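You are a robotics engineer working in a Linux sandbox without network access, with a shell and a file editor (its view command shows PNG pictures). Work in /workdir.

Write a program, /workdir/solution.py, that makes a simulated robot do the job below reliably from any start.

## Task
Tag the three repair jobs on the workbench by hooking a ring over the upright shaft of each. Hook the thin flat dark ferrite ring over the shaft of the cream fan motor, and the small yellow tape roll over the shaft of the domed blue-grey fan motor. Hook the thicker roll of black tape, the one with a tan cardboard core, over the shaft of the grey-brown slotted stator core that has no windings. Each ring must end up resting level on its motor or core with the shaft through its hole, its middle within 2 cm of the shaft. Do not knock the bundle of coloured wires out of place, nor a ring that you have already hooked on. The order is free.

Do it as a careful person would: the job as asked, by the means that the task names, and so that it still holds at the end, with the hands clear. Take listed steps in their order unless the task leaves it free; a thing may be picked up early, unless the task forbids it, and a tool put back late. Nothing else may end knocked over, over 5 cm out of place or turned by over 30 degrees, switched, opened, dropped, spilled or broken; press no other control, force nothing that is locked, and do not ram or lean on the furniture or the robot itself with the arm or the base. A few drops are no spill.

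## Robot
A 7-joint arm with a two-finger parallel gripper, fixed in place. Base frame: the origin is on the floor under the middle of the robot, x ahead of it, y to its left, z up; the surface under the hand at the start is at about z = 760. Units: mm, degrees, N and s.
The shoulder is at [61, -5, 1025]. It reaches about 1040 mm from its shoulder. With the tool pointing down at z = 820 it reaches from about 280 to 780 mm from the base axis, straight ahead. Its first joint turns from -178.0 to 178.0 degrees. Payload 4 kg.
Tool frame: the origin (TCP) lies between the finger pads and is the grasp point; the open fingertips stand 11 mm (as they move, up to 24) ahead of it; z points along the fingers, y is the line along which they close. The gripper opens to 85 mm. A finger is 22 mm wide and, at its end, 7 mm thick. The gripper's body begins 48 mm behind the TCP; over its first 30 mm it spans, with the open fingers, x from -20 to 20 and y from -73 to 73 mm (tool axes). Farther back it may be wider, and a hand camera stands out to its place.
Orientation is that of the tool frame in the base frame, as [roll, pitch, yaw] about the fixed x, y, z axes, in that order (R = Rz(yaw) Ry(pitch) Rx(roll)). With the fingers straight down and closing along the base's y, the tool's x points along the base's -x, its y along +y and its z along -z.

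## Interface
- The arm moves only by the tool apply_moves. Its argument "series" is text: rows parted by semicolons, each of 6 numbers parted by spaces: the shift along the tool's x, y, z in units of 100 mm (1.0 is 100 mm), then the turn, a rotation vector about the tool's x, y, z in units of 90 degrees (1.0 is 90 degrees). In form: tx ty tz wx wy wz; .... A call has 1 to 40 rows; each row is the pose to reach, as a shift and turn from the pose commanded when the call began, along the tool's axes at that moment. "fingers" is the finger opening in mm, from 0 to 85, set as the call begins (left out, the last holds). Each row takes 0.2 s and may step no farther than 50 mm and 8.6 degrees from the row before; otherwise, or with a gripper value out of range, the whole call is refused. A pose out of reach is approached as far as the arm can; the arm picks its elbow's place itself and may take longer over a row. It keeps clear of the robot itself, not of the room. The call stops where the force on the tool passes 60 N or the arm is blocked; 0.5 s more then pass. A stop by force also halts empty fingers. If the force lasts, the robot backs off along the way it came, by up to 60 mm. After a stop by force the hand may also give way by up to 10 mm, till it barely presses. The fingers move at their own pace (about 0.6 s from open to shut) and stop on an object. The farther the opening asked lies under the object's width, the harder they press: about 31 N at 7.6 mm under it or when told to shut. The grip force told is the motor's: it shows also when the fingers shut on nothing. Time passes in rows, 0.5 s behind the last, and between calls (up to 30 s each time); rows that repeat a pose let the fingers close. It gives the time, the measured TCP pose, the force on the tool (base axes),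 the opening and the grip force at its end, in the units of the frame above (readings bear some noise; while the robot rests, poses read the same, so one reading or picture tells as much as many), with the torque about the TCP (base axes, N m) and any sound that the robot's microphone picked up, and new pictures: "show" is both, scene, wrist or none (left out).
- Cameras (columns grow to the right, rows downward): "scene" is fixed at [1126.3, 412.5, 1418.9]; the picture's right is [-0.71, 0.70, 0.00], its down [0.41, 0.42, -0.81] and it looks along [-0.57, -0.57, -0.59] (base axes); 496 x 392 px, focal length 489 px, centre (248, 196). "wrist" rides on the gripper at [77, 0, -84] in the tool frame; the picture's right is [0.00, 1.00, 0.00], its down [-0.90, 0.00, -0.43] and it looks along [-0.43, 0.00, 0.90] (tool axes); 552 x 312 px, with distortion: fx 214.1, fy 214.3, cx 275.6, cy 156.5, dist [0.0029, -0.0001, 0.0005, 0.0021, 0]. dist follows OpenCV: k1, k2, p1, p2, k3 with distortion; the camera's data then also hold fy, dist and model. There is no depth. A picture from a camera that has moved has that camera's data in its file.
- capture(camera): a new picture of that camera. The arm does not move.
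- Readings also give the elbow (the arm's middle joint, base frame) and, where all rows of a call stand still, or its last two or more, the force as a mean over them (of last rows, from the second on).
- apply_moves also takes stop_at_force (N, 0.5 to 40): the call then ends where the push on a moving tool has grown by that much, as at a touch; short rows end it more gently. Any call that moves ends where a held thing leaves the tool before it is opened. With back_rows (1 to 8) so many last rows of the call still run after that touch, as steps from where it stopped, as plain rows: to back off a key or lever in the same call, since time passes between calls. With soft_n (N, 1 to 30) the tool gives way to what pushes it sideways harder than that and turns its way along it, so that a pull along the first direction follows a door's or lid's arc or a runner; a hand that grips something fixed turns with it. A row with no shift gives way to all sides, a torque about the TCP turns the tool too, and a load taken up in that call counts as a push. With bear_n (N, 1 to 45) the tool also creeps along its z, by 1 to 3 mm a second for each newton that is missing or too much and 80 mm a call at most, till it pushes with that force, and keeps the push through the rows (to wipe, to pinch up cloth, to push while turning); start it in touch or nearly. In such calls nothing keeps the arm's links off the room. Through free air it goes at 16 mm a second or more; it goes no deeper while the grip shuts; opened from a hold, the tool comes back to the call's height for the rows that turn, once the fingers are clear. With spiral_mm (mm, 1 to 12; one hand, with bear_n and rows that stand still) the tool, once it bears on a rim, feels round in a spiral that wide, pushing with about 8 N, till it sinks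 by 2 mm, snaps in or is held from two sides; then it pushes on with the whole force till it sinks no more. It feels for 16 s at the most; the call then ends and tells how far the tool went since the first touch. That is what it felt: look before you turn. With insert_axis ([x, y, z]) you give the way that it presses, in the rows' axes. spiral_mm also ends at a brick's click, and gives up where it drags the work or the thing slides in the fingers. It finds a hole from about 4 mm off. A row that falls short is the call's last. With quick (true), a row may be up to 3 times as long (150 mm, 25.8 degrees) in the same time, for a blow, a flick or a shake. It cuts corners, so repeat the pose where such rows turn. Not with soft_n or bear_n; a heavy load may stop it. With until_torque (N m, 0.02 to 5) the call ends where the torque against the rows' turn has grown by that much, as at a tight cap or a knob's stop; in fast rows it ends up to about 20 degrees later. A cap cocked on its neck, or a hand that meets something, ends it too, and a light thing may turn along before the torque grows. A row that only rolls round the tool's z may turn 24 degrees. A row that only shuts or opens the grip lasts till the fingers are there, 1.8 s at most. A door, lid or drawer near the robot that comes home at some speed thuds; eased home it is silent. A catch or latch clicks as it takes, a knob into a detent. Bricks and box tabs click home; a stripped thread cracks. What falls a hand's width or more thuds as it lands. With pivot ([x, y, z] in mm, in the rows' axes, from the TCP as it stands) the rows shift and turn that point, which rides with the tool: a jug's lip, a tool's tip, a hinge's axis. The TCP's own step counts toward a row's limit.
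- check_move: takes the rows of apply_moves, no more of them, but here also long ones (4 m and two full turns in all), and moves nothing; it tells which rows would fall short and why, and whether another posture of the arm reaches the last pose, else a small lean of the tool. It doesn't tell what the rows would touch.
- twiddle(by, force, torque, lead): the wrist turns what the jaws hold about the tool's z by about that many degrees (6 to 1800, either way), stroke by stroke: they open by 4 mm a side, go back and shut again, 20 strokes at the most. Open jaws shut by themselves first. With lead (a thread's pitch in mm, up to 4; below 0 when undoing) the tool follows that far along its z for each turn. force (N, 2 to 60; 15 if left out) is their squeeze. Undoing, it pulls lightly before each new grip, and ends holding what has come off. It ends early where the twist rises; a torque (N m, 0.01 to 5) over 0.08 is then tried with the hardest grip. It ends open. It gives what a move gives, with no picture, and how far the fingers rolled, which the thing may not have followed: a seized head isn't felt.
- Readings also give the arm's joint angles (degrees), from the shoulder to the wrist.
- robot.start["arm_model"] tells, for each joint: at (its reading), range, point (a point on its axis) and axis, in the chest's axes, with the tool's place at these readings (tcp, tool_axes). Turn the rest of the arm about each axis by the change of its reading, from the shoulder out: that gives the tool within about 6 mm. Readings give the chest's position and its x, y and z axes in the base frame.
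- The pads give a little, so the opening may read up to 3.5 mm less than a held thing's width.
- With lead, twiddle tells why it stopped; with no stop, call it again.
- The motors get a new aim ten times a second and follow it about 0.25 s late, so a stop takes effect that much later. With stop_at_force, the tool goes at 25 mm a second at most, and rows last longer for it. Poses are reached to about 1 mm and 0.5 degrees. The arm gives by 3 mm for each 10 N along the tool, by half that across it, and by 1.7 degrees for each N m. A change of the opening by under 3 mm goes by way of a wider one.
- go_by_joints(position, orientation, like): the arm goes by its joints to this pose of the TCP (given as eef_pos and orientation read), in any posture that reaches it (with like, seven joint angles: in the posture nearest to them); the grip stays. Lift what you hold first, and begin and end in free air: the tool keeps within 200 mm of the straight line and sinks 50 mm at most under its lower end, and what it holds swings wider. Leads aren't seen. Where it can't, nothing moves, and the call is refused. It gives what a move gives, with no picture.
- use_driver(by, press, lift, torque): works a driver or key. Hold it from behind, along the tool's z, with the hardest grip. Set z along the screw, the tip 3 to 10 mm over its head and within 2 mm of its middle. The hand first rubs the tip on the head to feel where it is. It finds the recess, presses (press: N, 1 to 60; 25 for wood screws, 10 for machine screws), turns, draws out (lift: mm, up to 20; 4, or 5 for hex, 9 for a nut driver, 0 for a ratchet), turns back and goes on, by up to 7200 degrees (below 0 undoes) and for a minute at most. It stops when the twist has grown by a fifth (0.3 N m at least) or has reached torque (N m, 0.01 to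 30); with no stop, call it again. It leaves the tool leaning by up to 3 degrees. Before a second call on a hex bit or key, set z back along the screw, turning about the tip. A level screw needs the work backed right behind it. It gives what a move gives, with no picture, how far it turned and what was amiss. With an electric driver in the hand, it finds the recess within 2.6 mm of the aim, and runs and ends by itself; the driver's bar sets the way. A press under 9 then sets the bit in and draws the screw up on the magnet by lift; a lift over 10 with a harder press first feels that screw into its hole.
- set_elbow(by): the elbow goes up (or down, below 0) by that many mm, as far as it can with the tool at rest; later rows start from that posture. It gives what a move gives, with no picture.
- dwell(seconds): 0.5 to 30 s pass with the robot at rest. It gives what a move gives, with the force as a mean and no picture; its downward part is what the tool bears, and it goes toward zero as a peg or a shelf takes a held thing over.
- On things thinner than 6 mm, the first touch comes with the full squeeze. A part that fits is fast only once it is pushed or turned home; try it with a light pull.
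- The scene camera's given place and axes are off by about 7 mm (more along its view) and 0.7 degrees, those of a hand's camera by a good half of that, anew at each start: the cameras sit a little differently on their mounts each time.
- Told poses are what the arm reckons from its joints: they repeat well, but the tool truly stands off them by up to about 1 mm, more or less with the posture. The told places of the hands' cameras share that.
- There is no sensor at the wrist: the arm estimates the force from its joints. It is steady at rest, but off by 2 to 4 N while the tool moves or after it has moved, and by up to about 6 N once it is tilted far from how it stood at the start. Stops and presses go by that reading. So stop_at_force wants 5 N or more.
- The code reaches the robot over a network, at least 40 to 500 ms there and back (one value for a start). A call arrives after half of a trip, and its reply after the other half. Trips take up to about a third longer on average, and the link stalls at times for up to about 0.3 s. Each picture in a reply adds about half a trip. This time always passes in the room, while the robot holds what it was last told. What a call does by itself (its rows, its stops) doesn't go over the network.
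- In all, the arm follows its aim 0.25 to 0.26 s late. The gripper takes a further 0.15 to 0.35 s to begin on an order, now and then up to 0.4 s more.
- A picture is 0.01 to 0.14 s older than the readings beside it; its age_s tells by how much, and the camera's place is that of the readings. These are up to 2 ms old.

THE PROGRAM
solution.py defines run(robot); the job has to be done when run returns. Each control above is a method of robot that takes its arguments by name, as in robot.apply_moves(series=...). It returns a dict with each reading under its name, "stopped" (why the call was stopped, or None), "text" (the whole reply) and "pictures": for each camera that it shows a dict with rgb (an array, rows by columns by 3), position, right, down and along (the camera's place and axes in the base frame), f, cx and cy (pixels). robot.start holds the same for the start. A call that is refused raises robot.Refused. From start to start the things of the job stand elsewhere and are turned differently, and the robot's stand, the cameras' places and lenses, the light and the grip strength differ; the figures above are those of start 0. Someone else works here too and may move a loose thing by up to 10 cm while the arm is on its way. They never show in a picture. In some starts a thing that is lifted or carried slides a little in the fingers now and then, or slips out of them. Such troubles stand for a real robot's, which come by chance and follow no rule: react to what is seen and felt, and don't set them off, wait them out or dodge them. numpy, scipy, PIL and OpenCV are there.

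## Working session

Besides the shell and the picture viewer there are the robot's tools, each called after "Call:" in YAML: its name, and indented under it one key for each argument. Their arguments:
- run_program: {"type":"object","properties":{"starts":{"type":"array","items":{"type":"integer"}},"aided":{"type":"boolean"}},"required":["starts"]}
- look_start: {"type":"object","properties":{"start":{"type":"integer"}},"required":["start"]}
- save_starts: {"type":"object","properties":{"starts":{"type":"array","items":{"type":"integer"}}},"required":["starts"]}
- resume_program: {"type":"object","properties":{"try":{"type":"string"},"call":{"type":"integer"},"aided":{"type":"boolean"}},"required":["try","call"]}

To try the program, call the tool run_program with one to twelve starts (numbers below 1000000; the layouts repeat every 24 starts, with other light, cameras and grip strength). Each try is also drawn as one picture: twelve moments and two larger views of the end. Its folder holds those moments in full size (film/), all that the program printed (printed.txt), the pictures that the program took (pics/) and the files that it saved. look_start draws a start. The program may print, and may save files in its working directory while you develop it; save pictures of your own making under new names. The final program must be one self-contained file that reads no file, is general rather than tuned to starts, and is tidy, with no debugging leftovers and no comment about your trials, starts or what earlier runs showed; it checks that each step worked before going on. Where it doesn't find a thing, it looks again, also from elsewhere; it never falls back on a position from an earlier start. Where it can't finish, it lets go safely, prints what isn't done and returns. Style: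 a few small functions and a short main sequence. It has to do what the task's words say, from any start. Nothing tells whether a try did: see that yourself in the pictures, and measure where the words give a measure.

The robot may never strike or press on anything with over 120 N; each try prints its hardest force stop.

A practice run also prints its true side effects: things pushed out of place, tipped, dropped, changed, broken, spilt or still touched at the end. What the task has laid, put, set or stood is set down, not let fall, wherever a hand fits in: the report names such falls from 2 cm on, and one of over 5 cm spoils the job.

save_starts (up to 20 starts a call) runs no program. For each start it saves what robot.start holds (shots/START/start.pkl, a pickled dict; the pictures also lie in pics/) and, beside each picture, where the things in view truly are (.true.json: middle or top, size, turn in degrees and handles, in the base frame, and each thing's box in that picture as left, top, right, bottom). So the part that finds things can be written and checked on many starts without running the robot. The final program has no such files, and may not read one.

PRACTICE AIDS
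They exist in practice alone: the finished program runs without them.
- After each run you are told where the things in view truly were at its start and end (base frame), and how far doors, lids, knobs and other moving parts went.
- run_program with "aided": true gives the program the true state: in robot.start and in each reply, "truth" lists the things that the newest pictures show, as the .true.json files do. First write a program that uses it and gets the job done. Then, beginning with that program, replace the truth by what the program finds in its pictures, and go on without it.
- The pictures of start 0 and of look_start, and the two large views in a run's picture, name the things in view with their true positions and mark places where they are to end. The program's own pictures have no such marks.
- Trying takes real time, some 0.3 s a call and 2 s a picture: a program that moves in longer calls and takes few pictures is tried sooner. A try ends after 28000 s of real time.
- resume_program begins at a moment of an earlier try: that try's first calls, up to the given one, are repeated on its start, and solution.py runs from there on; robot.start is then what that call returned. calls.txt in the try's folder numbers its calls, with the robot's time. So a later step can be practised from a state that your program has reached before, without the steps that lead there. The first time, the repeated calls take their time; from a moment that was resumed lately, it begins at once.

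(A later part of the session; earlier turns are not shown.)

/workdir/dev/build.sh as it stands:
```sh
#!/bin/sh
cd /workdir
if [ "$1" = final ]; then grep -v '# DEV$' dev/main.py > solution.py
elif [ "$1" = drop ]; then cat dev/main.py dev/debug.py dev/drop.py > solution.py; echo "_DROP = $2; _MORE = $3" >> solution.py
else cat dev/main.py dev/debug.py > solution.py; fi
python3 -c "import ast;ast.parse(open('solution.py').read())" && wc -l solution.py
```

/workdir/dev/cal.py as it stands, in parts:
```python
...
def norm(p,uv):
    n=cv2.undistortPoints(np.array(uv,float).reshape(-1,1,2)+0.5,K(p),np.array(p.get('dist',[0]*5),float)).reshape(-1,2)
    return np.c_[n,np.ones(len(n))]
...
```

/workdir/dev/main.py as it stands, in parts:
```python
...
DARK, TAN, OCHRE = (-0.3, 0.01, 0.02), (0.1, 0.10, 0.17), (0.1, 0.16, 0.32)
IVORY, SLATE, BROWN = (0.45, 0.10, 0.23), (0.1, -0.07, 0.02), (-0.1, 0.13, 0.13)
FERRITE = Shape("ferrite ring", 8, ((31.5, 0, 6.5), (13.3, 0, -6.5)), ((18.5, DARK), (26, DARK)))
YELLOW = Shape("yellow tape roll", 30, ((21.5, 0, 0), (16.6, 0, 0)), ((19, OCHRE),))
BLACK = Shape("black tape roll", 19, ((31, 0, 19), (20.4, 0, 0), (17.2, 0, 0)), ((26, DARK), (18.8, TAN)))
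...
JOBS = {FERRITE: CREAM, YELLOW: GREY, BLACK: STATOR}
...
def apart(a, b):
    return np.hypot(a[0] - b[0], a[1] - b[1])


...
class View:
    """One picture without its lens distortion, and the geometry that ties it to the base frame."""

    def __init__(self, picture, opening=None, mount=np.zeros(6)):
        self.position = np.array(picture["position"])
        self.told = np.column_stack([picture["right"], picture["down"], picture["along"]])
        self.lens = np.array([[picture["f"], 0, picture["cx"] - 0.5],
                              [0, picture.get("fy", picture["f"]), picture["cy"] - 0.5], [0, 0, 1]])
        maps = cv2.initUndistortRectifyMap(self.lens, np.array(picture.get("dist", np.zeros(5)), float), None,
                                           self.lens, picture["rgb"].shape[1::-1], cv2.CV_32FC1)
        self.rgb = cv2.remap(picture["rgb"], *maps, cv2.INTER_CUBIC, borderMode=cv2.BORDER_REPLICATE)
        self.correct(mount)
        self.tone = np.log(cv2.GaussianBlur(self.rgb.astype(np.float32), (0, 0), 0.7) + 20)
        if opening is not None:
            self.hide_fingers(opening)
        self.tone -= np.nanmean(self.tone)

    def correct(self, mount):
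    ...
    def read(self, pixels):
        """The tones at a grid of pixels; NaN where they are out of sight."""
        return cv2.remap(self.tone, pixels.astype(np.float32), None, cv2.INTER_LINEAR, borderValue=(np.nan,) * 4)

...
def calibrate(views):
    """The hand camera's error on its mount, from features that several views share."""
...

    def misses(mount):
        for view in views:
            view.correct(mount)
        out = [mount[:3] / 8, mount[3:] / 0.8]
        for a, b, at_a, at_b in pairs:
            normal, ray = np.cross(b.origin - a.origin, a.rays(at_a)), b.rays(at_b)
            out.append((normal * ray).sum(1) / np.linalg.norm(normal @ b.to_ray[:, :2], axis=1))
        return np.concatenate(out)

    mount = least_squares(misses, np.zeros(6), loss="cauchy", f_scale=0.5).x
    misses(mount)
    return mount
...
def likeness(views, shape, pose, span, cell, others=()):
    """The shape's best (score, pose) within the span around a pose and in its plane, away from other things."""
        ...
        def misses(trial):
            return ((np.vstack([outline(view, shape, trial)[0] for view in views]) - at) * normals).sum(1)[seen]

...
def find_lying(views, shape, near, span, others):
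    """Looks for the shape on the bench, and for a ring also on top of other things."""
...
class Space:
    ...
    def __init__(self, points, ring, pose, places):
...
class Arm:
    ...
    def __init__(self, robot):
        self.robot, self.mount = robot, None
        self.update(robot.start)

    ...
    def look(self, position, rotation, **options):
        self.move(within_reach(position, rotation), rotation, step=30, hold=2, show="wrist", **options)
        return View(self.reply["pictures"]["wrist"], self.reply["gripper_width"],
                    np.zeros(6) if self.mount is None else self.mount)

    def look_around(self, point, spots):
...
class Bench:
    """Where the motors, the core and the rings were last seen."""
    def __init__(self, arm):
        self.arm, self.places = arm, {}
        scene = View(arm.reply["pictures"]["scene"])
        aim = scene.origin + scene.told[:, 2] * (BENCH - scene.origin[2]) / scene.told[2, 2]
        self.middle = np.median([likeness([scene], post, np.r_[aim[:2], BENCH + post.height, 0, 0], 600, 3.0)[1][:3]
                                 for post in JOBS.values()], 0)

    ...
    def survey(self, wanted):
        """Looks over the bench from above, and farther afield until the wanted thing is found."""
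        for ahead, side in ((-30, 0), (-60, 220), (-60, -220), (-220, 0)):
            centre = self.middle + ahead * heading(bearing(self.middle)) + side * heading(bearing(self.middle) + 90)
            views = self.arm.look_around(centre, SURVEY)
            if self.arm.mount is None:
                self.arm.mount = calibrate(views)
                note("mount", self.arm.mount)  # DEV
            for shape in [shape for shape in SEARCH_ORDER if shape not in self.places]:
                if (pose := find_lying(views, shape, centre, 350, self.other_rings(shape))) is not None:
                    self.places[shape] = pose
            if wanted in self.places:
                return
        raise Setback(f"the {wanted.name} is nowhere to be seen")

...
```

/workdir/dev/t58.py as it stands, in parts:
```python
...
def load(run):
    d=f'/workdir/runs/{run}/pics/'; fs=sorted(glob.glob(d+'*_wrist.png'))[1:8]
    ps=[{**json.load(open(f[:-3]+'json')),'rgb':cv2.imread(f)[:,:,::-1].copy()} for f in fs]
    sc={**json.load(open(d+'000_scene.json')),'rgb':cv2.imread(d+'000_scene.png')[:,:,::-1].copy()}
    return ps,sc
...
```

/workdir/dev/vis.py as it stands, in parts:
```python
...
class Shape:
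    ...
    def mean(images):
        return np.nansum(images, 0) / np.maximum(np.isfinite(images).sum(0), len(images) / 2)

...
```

```bash
cd /workdir; grep -n "mount" dev/main.py dev/debug.py dev/drop.py; python3 - <<'E'
p='dev/main.py'; s=open(p).read()
def rep(a,b):
    global s
    assert s.count(a)==1,(a,s.count(a)); s=s.replace(a,b)
rep('''IVORY, SLATE, BROWN = (0.45, 0.10, 0.23), (0.1, -0.07, 0.02), (-0.1, 0.13, 0.13)
''','''IVORY, SLATE, BROWN = (0.45, 0.10, 0.23), (0.1, -0.07, 0.02), (-0.1, 0.13, 0.13)
BENCH_HUE = np.array([0.17, 0.01, -0.18])  # red, green and blue of the whole bench against their mean, in white light
''')
rep("def __init__(self, picture, opening=None, mount=np.zeros(6)):","def __init__(self, picture, opening=None, mount=np.zeros(6), cast=0):")
rep("        self.tone -= np.nanmean(self.tone)\n","        self.tone -= np.nanmean(self.tone) + cast\n")
rep('''    misses(mount)
    return mount
''','''    misses(mount)
    return mount


def white_balance(views):
    """The hand camera's colour cast, from views of the whole bench; takes it out of them."""
    cast = np.mean([np.nanmean(view.tone, (0, 1)) for view in views], 0) - BENCH_HUE
    for view in views:
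        view.tone -= cast
    return cast
''')
rep("self.robot, self.mount = robot, None","self.robot, self.camera_errors = robot, ()")
rep('''        return View(self.reply["pictures"]["wrist"], self.reply["gripper_width"],
                    np.zeros(6) if self.mount is None else self.mount)
''','''        return View(self.reply["pictures"]["wrist"], self.reply["gripper_width"], *self.camera_errors)
''')
rep('''            if self.arm.mount is None:
                self.arm.mount = calibrate(views)
''','''            if not self.arm.camera_errors:
                self.arm.camera_errors = calibrate(views), white_balance(views)
''')
open(p,'w').write(s)
E
grep -n "mount\|camera_errors" dev/main.py
```

```text
dev/main.py:148:    def __init__(self, picture, opening=None, mount=np.zeros(6)):
dev/main.py:156:        self.correct(mount)
dev/main.py:162:    def correct(self, mount):
dev/main.py:163:        """Applies the camera's shift (mm) and turn (degrees) on its mount."""
dev/main.py:164:        self.origin = self.position + self.told @ mount[:3]
dev/main.py:165:        self.to_image = self.lens @ (self.told @ Rotation.from_rotvec(mount[3:], degrees=True).as_matrix()).T
dev/main.py:198:    """The hand camera's error on its mount, from features that several views share."""
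dev/main.py:211:    def misses(mount):
dev/main.py:213:            view.correct(mount)
dev/main.py:214:        out = [mount[:3] / 8, mount[3:] / 0.8]
dev/main.py:220:    mount = least_squares(misses, np.zeros(6), loss="cauchy", f_scale=0.5).x
dev/main.py:221:    misses(mount)
dev/main.py:222:    return mount
dev/main.py:476:        self.robot, self.mount = robot, None
dev/main.py:540:                    np.zeros(6) if self.mount is None else self.mount)
dev/main.py:569:            if self.arm.mount is None:
dev/main.py:570:                self.arm.mount = calibrate(views)
dev/main.py:571:                note("mount", self.arm.mount)  # DEV
149:    def __init__(self, picture, opening=None, mount=np.zeros(6), cast=0):
157:        self.correct(mount)
163:    def correct(self, mount):
164:        """Applies the camera's shift (mm) and turn (degrees) on its mount."""
165:        self.origin = self.position + self.told @ mount[:3]
166:        self.to_image = self.lens @ (self.told @ Rotation.from_rotvec(mount[3:], degrees=True).as_matrix()).T
199:    """The hand camera's error on its mount, from features that several views share."""
212:    def misses(mount):
214:            view.correct(mount)
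215:        out = [mount[:3] / 8, mount[3:] / 0.8]
221:    mount = least_squares(misses, np.zeros(6), loss="cauchy", f_scale=0.5).x
222:    misses(mount)
223:    return mount
485:        self.robot, self.camera_errors = robot, ()
548:        return View(self.reply["pictures"]["wrist"], self.reply["gripper_width"], *self.camera_errors)
577:            if not self.arm.camera_errors:
578:                self.arm.camera_errors = calibrate(views), white_balance(views)
579:                note("mount", self.arm.mount)  # DEV
```

```bash
cd /workdir; sed -i 's/note("mount", self.arm.mount)  # DEV/note("mount", self.arm.camera_errors[0]); note("cast", self.arm.camera_errors[1])  # DEV/' dev/main.py; grep -v '# DEV$' dev/main.py > /tmp/new/sol17.py; cd dev; ls ../shots/0 ../shots/0/pics; python3 -c "
import json,glob;d=json.load(open(glob.glob('/workdir/shots/0/pics/*scene.true.json')[0]));print(str(d)[:700])"; cat > t60.py <<'E'
import sys,glob,json,cv2,pickle
sys.path.insert(0,'/tmp/new')
import numpy as np, sol17 as N
from multiprocessing import Pool
np.set_printoptions(suppress=True,precision=0,linewidth=220)
class A: pass
def tint(p,g): return {**p,'rgb':np.clip(p['rgb']*np.exp(g),0,255).astype(np.uint8)}
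G=[(0,0,0),(.12,0,-.08),(-.12,0,.08),(-.08,0,-.08),(.08,0,.08)]
def one(f):
    p=pickle.load(open(f,'rb'))['pictures']['scene']; out=[]
    for g in G:
        a=A(); a.reply={'pictures':{'scene':tint(p,np.array(g))}}
        out.append(N.Bench(a).middle[:2])
    out=np.array(out); return f.split('/')[-2],out[0],np.linalg.norm(out[1:]-out[0],axis=1)
if __name__=='__main__':
    with Pool(2) as p:
        for o in p.imap(one,sorted(glob.glob('/workdir/shots/*/start.pkl'))): print(*o,flush=True)
E
time python3 t60.py
```

```text
../shots/0:
pics
start.pkl

../shots/0/pics:
000_scene.json
000_scene.png
000_scene.true.json
000_wrist.json
000_wrist.png
000_wrist.true.json
{'time_s': 0.0, 'things': [{'name': 'ferrite ring', 'centre': [805.0, 40.0, 767.0], 'size': [63.0, 63.0, 8.0], 'yaw': 90.0, 'tilt': 0, 'foot_top_z': [763.0, 771.0], 'box': [210, 330, 249, 365]}, {'name': 'cream fan motor', 'centre': [828.0, -247.0, 809.0], 'size': [156.0, 156.0, 92.0], 'yaw': 90.0, 'tilt': 0, 'foot_top_z': [763.0, 855.0], 'box': [72, 221, 151, 291]}, {'name': 'yellow tape roll', 'centre': [910.0, -14.0, 788.0], 'size': [43.0, 43.0, 30.0], 'yaw': 90.0, 'tilt': 1, 'foot_top_z': [772.0, 803.0], 'box': [139, 340, 170, 376]}, {'name': 'grey fan motor', 'centre': [802.0, -81.0, 809.0], 'size': [166.0, 166.0, 92.0], 'yaw': 90.0, 'tilt': 0, 'foot_top_z': [763.0, 855.0], 'box': [132,
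0 [805. -73.] [6. 0. 0. 0.]
1 [ 747. -237.] [ 27. 345. 180.   0.]
10 [ 749. -230.] [27.  0.  0. 27.]
11 [ 764. -230.] [126.   0.   0. 155.]
12 [747. 168.] [  0.   0.   0. 164.]
13 [748. 124.] [0. 0. 0. 0.]
14 [ 167. -770.] [0. 0. 0. 0.]
15 [ 785. -231.] [ 0. 30. 30.  0.]
16 [797. -86.] [0. 3. 0. 0.]
17 [ 747. -224.] [0. 0. 0. 0.]
18 [ 744. -230.] [6. 0. 0. 0.]
19 [750. 162.] [108.   0.   0.   0.]
2 [ 757. -222.] [24.  3.  0. 27.]
20 [ 742. -228.] [ 27. 205.   0.  30.]
21 [ 738. -228.] [  0.   0.   0. 158.]
22 [763. 167.] [161.   0.   0.   0.]
23 [766. 216.] [  0. 170.   0.   0.]
24 [804. -81.] [165.   0.   0.  27.]
25 [ 762. -236.] [0. 0. 0. 0.]
26 [ 751. -239.] [27.  0.  0. 27.]
27 [759. 165.] [0. 0. 0. 0.]
28 [804. -88.] [27.  0.  0. 27.]
29 [763. 181.] [  3. 166.   0.   3.]
3 [752. 165.] [  3.   0.   0. 147.]
30 [789. -84.] [192.   0.   3.   0.]
31 [743. 172.] [150.   0.   0.   0.]
32 [757. 160.] [141.   0.   0.   0.]
33 [734. 175.] [  0.   0.   0. 158.]
34 [ 747. -236.] [0. 0. 0. 0.]
35 [ 755. -231.] [0. 0. 0. 0.]
36 [754. 170.] [27.  0.  0. 27.]
37 [772. 129.] [0. 0. 0. 0.]
38 [ 177. -741.] [  0. 314.   4.   0.]
39 [ 753. -233.] [27.  0.  0. 27.]
4 [784. -75.] [0. 0. 0. 0.]
5 [757. 186.] [24.  0.  0. 24.]
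6 [788. -69.] [30.  3.  0. 30.]
7 [746. 175.] [4. 4. 0. 4.]
8 [755. 173.] [0. 0. 0. 0.]
9 [750. 169.] [  3.   0.   0. 164.]
real	1m36.410s
user	2m38.819s
sys	0m29.196s
```

```bash
cd /workdir/dev; cat > t61.py <<'E'
import sys,glob,json,cv2,pickle
sys.path.insert(0,'/tmp/new')
import numpy as np, sol17 as N
from multiprocessing import Pool
np.set_printoptions(suppress=True,precision=0,linewidth=220)
def tint(p,g): return {**p,'rgb':np.clip(p['rgb']*np.exp(g),0,255).astype(np.uint8)}
names={'cream fan motor':N.CREAM,'grey fan motor':N.GREY,'bare stator core':N.STATOR}
def one(f):
    p=pickle.load(open(f,'rb'))['pictures']['scene']; out=[]
    T={names[t['name']]:np.array(t['centre']) for t in json.load(open(f[:-9]+'pics/000_scene.true.json'))['things'] if t['name'] in names}
    for hue in (None,N.BENCH_HUE,np.array([0.173,-0.023,-0.15])):
        scene=N.View(p)
        if hue is not None: scene.tone-=np.nanmean(scene.tone,(0,1))-hue
        aim = scene.origin + scene.told[:, 2] * (N.BENCH - scene.origin[2]) / scene.told[2, 2]
        r=[N.likeness([scene], post, np.r_[aim[:2], N.BENCH + post.height, 0, 0], 600, 3.0) for post in N.JOBS.values()]
        e=[N.apart(x[1],T[post]) if post in T else -1 for x,post in zip(r,N.JOBS.values())]
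        out.append(np.r_[e,N.apart(np.median([x[1] for x in r],0),np.median(list(T.values()),0))])
    return f.split('/')[-2],*out
if __name__=='__main__':
    R=[]
    with Pool(2) as p:
        for o in p.imap(one,sorted(glob.glob('/workdir/shots/*/start.pkl'))): print(*o,flush=True); R.append(o[1:])
    print((np.array(R)>40).sum(0), np.array(R).max(0))
E
time python3 t61.py
```

```text
0 [15.  8.  9.  8.] [15.  8.  9.  8.] [15.  8.  9.  8.]
1 [6. 8. 8. 8.] [6. 8. 8. 8.] [6. 8. 8. 8.]
10 [3. 3. 6. 3.] [3. 3. 6. 3.] [  3.   3. 293.  24.]
11 [13. 12. 12. 12.] [13. 12. 12. 12.] [13. 12. 12. 12.]
12 [7. 5. 2. 5.] [7. 5. 2. 5.] [7. 5. 2. 5.]
13 [11.  6.  8.  6.] [11.  6.  8.  6.] [11.  6.  8.  6.]
14 [19. 18. 18. 18.] [19. 18. 18. 18.] [19. 18. 18. 18.]
15 [  7.   3. 301.  33.] [7. 3. 3. 3.] [  7.   3. 301.  33.]
16 [7. 8. 8. 8.] [7. 8. 8. 8.] [7. 8. 8. 8.]
17 [8. 8. 8. 8.] [8. 8. 8. 8.] [8. 8. 8. 8.]
18 [11.  8.  6.  8.] [11.  8.  6.  8.] [11.  8.  6.  8.]
19 [15.  7.  5.  7.] [15.  7.  5.  7.] [15.  7.  5.  7.]
2 [ 9. 11. 14. 11.] [ 9. 11. 14. 11.] [  9.  11. 307.  33.]
20 [ 7. 10. 10. 10.] [ 7. 10. 10. 10.] [ 7. 10. 10. 10.]
21 [14. 14. 15. 14.] [14. 14. 15. 14.] [14. 14. 15. 14.]
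22 [13. 12.  8. 12.] [13. 12.  8. 12.] [13. 12.  8. 12.]
23 [19. 15. 11. 15.] [19. 15. 11. 15.] [19. 15. 11. 15.]
24 [3. 2. 2. 2.] [3. 2. 2. 2.] [  3.   2. 292.  29.]
25 [13. 11.  7. 11.] [13. 11.  7. 11.] [13. 11.  7. 11.]
26 [7. 8. 9. 8.] [7. 8. 9. 8.] [  7.   8. 289.  27.]
27 [6. 8. 7. 8.] [6. 8. 7. 8.] [6. 8. 7. 8.]
28 [9. 7. 8. 7.] [9. 7. 8. 7.] [9. 7. 8. 7.]
29 [14. 16. 20. 16.] [14. 16. 20. 16.] [14. 14. 20. 14.]
3 [6. 4. 9. 4.] [6. 4. 9. 4.] [6. 4. 9. 4.]
30 [14. 13. 13. 13.] [13. 13. 13. 13.] [14. 13. 13. 13.]
31 [11.  9.  4.  9.] [11.  9.  4.  9.] [11.  9.  4.  9.]
32 [10. 10. 11. 10.] [10. 10. 11. 10.] [10. 10. 13. 10.]
33 [17. 19. 20. 19.] [17. 19. 20. 19.] [17. 19. 20. 19.]
34 [6. 7. 6. 7.] [6. 7. 6. 7.] [6. 7. 6. 7.]
35 [7. 3. 3. 3.] [7. 3. 3. 3.] [7. 3. 3. 3.]
36 [3. 2. 2. 2.] [3. 2. 2. 2.] [3. 2. 2. 2.]
37 [26. 22. 18. 22.] [26. 22. 18. 22.] [26. 22. 18. 22.]
38 [12. 14. 15. 14.] [12. 14. 15. 14.] [12. 14. 15. 14.]
39 [2. 2. 4. 2.] [2. 2. 4. 2.] [2. 2. 4. 2.]
4 [21. 19. 15. 19.] [21. 19. 15. 19.] [21. 19. 15. 19.]
5 [18. 18. 20. 18.] [18. 18. 20. 18.] [18. 18. 20. 18.]
6 [12. 18. 20. 18.] [12. 18. 20. 18.] [12. 18. 20. 18.]
7 [8. 8. 7. 8.] [8. 8. 7. 8.] [8. 8. 7. 8.]
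8 [9. 5. 9. 5.] [9. 5. 9. 5.] [9. 5. 9. 5.]
9 [6. 2. 2. 2.] [6. 2. 2. 2.] [6. 2. 2. 2.]
[[0 0 1 0]
 [0 0 0 0]
 [0 0 5 0]] [[ 26.  22. 301.  33.]
 [ 26.  22.  20.  22.]
 [ 26.  22. 307.  33.]]
real	0m57.474s
user	1m34.495s
sys	0m16.037s
```

```bash
cd /workdir; python3 - <<'E'
p='dev/main.py'; s=open(p).read()
def rep(a,b):
    global s
    assert s.count(a)==1,(a,s.count(a)); s=s.replace(a,b)
rep('''"""The hand camera's colour cast, from views of the whole bench; takes it out of them."""''','''"""A camera's colour cast, from its views of the whole bench; takes it out of them."""''')
rep('''        scene = View(arm.reply["pictures"]["scene"])
''','''        scene = View(arm.reply["pictures"]["scene"])
        white_balance([scene])
''')
open(p,'w').write(s)
E
grep -v '# DEV$' dev/main.py > /tmp/new/sol17.py; diff /tmp/new/sol17.py solution.py; awk 'length>120' /tmp/new/sol17.py; python3 -m pyflakes /tmp/new/sol17.py 2>&1 | head
cd dev; cat > t62.py <<'E'
from t58 import *
def tint(p,g): return {**p,'rgb':np.clip(p['rgb']*np.exp(g),0,255).astype(np.uint8)}
def one(a):
    run,g=a; ps,sc=load(run)
    vs=[N.View(tint(p,np.array(g)),85) for p in ps]; N.calibrate(vs); cast=N.white_balance(vs)
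    v=vs[0]; c=v.origin+v.told[:,2]*(N.BENCH-v.origin[2])/v.told[2,2]; pl={}; o=f'{run} {g} {cast} '
    for sh in N.SEARCH_ORDER:
        oth=[] if sh.shaft else list(pl.values())
        pose=N.find_lying(vs,sh,c,350,oth)
        if pose is not None: pl[sh]=pose; o+=f' {sh.name[:3]} {pose[:3].round()} {N.likeness(vs,sh,pose,10,2.0)[0]:.2f}'
        else: o+=f' {sh.name[:3]} NONE'
    return o
if __name__=='__main__':
    jobs=[(r,g) for r in ('025_start55','024_start48','025_start58','013_start25') for g in ((0,0,0),(.15,0,-.1),(-.15,0,.1))]
    with Pool(2) as p:
        for o in p.imap(one,jobs): print(o,flush=True)
E
time python3 t62.py
```

```text
57d56
< BENCH_HUE = np.array([0.17, 0.01, -0.18])  # red, green and blue of the whole bench against their mean, in white light
149c148
<     def __init__(self, picture, opening=None, mount=np.zeros(6), cast=0):
---
>     def __init__(self, picture, opening=None, mount=np.zeros(6)):
161c160
<         self.tone -= np.nanmean(self.tone) + cast
---
>         self.tone -= np.nanmean(self.tone)
226,233d224
< def white_balance(views):
<     """A camera's colour cast, from its views of the whole bench; takes it out of them."""
<     cast = np.mean([np.nanmean(view.tone, (0, 1)) for view in views], 0) - BENCH_HUE
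<     for view in views:
<         view.tone -= cast
<     return cast
< 
< 
248,249c239,240
< def likeness(views, shape, pose, span, cell, others=()):
<     """The shape's best (score, pose) within the span around a pose and in its plane, away from other things."""
---
> def likeness(views, shape, pose, span, cell):
>     """The best score of the shape within the span around a pose and in its plane, and that pose."""
268,270c259,260
<     spots = corner + (np.indices(score.shape).T.reshape(-1, 2) + rim) @ across.T
<     score = score.ravel() * np.all([apart(spots.T, other) > 35 for other in others], 0)
<     return score.max(), np.r_[spots[score.argmax()], pose[3:]]
---
>     row, column = np.unravel_index(score.argmax(), score.shape)
>     return score[row, column], np.r_[corner + across @ (column + rim, row + rim), pose[3:]]
318c308,310
<     score, guess = max((likeness(views, shape, plane, span, 2.0, others) for plane in planes), key=itemgetter(0))
---
>     guesses = [likeness(views, shape, plane, span, 2.0) for plane in planes]
>     score, guess = max((guess for guess in guesses if all(apart(guess[1], other) > 35 for other in others)),
>                        key=itemgetter(0), default=(0, None))
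480c472
<         self.robot, self.camera_errors = robot, ()
---
>         self.robot, self.mount = robot, None
543c535,536
<         return View(self.reply["pictures"]["wrist"], self.reply["gripper_width"], *self.camera_errors)
---
>         return View(self.reply["pictures"]["wrist"], self.reply["gripper_width"],
>                     np.zeros(6) if self.mount is None else self.mount)
560d552
<         white_balance([scene])
573,574c565,566
<             if not self.arm.camera_errors:
<                 self.arm.camera_errors = calibrate(views), white_balance(views)
---
>             if self.arm.mount is None:
>                 self.arm.mount = calibrate(views)
python3.13: No module named pyflakes
025_start55 (0, 0, 0) [-0.09  0.01  0.08]  bla [587. 247. 782.] 0.75 yel [859. 235. 802.] 0.74 fer [754. 290. 770.] 0.58 cre [777.   3. 815.] 0.33 blu [751. 169. 815.] 0.55 sta [589. 350. 848.] 0.44
025_start55 (0.15, 0, -0.1) [ 0.03 -0.   -0.02]  bla [588. 247. 782.] 0.75 yel [860. 235. 802.] 0.73 fer [754. 290. 770.] 0.57 cre [777.   3. 815.] 0.33 blu [751. 169. 815.] 0.55 sta [589. 350. 848.] 0.44
025_start55 (-0.15, 0, 0.1) [-0.2   0.03  0.17]  bla [588. 247. 782.] 0.74 yel [859. 235. 802.] 0.73 fer [754. 290. 770.] 0.58 cre [777.   3. 815.] 0.34 blu [751. 169. 815.] 0.55 sta [589. 350. 848.] 0.44
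024_start48 (0, 0, 0) [ 0.08 -0.02 -0.06]  bla [650. -86. 782.] 0.70 yel [910. -13. 803.] 0.70 fer [805.  42. 771.] 0.60 cre [ 828. -246.  815.] 0.31 blu [802. -80. 815.] 0.54 sta [640. 101. 848.] 0.29
024_start48 (0.15, 0, -0.1) [ 0.19 -0.03 -0.15]  bla [650. -86. 782.] 0.71 yel [910. -13. 803.] 0.71 fer [805.  42. 771.] 0.59 cre [ 828. -246.  815.] 0.25 blu [802. -80. 816.] 0.54 sta [640. 101. 849.] 0.29
024_start48 (-0.15, 0, 0.1) [-0.04  0.    0.04]  bla [650. -86. 782.] 0.69 yel [910. -13. 803.] 0.69 fer [805.  42. 771.] 0.60 cre [ 828. -246.  815.] 0.31 blu [802. -80. 816.] 0.54 sta [640. 101. 849.] 0.29
025_start58 (0, 0, 0) [-0.02 -0.01  0.02]  bla [ 588. -201.  781.] 0.59 yel [ 859. -164.  800.] 0.73 fer [ 754. -109.  768.] 0.55 cre [ 777. -396.  813.] 0.28 blu [ 751. -230.  813.] 0.54 sta [590. -50. 847.] 0.25
025_start58 (0.15, 0, -0.1) [ 0.09 -0.02 -0.07]  bla [ 588. -201.  781.] 0.59 yel [ 859. -164.  800.] 0.73 fer [ 754. -109.  769.] 0.56 cre [ 777. -396.  813.] 0.21 blu [ 751. -230.  813.] 0.54 sta [590. -50. 847.] 0.25
025_start58 (-0.15, 0, 0.1) [-0.13  0.01  0.12]  bla [ 588. -201.  781.] 0.58 yel [ 859. -164.  800.] 0.72 fer [ 754. -109.  769.] 0.56 cre [ 777. -396.  813.] 0.28 blu [ 751. -230.  813.] 0.54 sta [589. -50. 847.] 0.25
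013_start25 (0, 0, 0) [ 0. -0. -0.]  bla [ 547. -262.  781.] 0.55 yel [ 859. -165.  801.] 0.73 fer [ 754. -110.  769.] 0.57 cre [ 777. -397.  814.] 0.32 blu [ 751. -231.  814.] 0.55 sta [589. -51. 848.] 0.23
013_start25 (0.15, 0, -0.1) [ 0.12 -0.02 -0.1 ]  bla [ 547. -262.  781.] 0.56 yel [ 859. -165.  801.] 0.74 fer [ 754. -110.  769.] 0.56 cre [ 777. -397.  814.] 0.27 blu [ 751. -231.  814.] 0.55 sta [589. -51. 848.] 0.23
013_start25 (-0.15, 0, 0.1) [-0.11  0.02  0.09]  bla [ 547. -262.  781.] 0.54 yel [ 859. -165.  801.] 0.73 fer [ 754. -110.  769.] 0.57 cre [ 777. -397.  814.] 0.31 blu [ 751. -231.  814.] 0.55 sta [589. -51. 848.] 0.23
real	0m44.921s
user	1m22.661s
sys	0m2.969s
```

```bash
cd /workdir; cp dev/main.py dev/main_v17.py; sh dev/build.sh final; cp solution.py dev/final_v17.py; cmp solution.py /tmp/new/sol17.py
```

```text
769 solution.py
```

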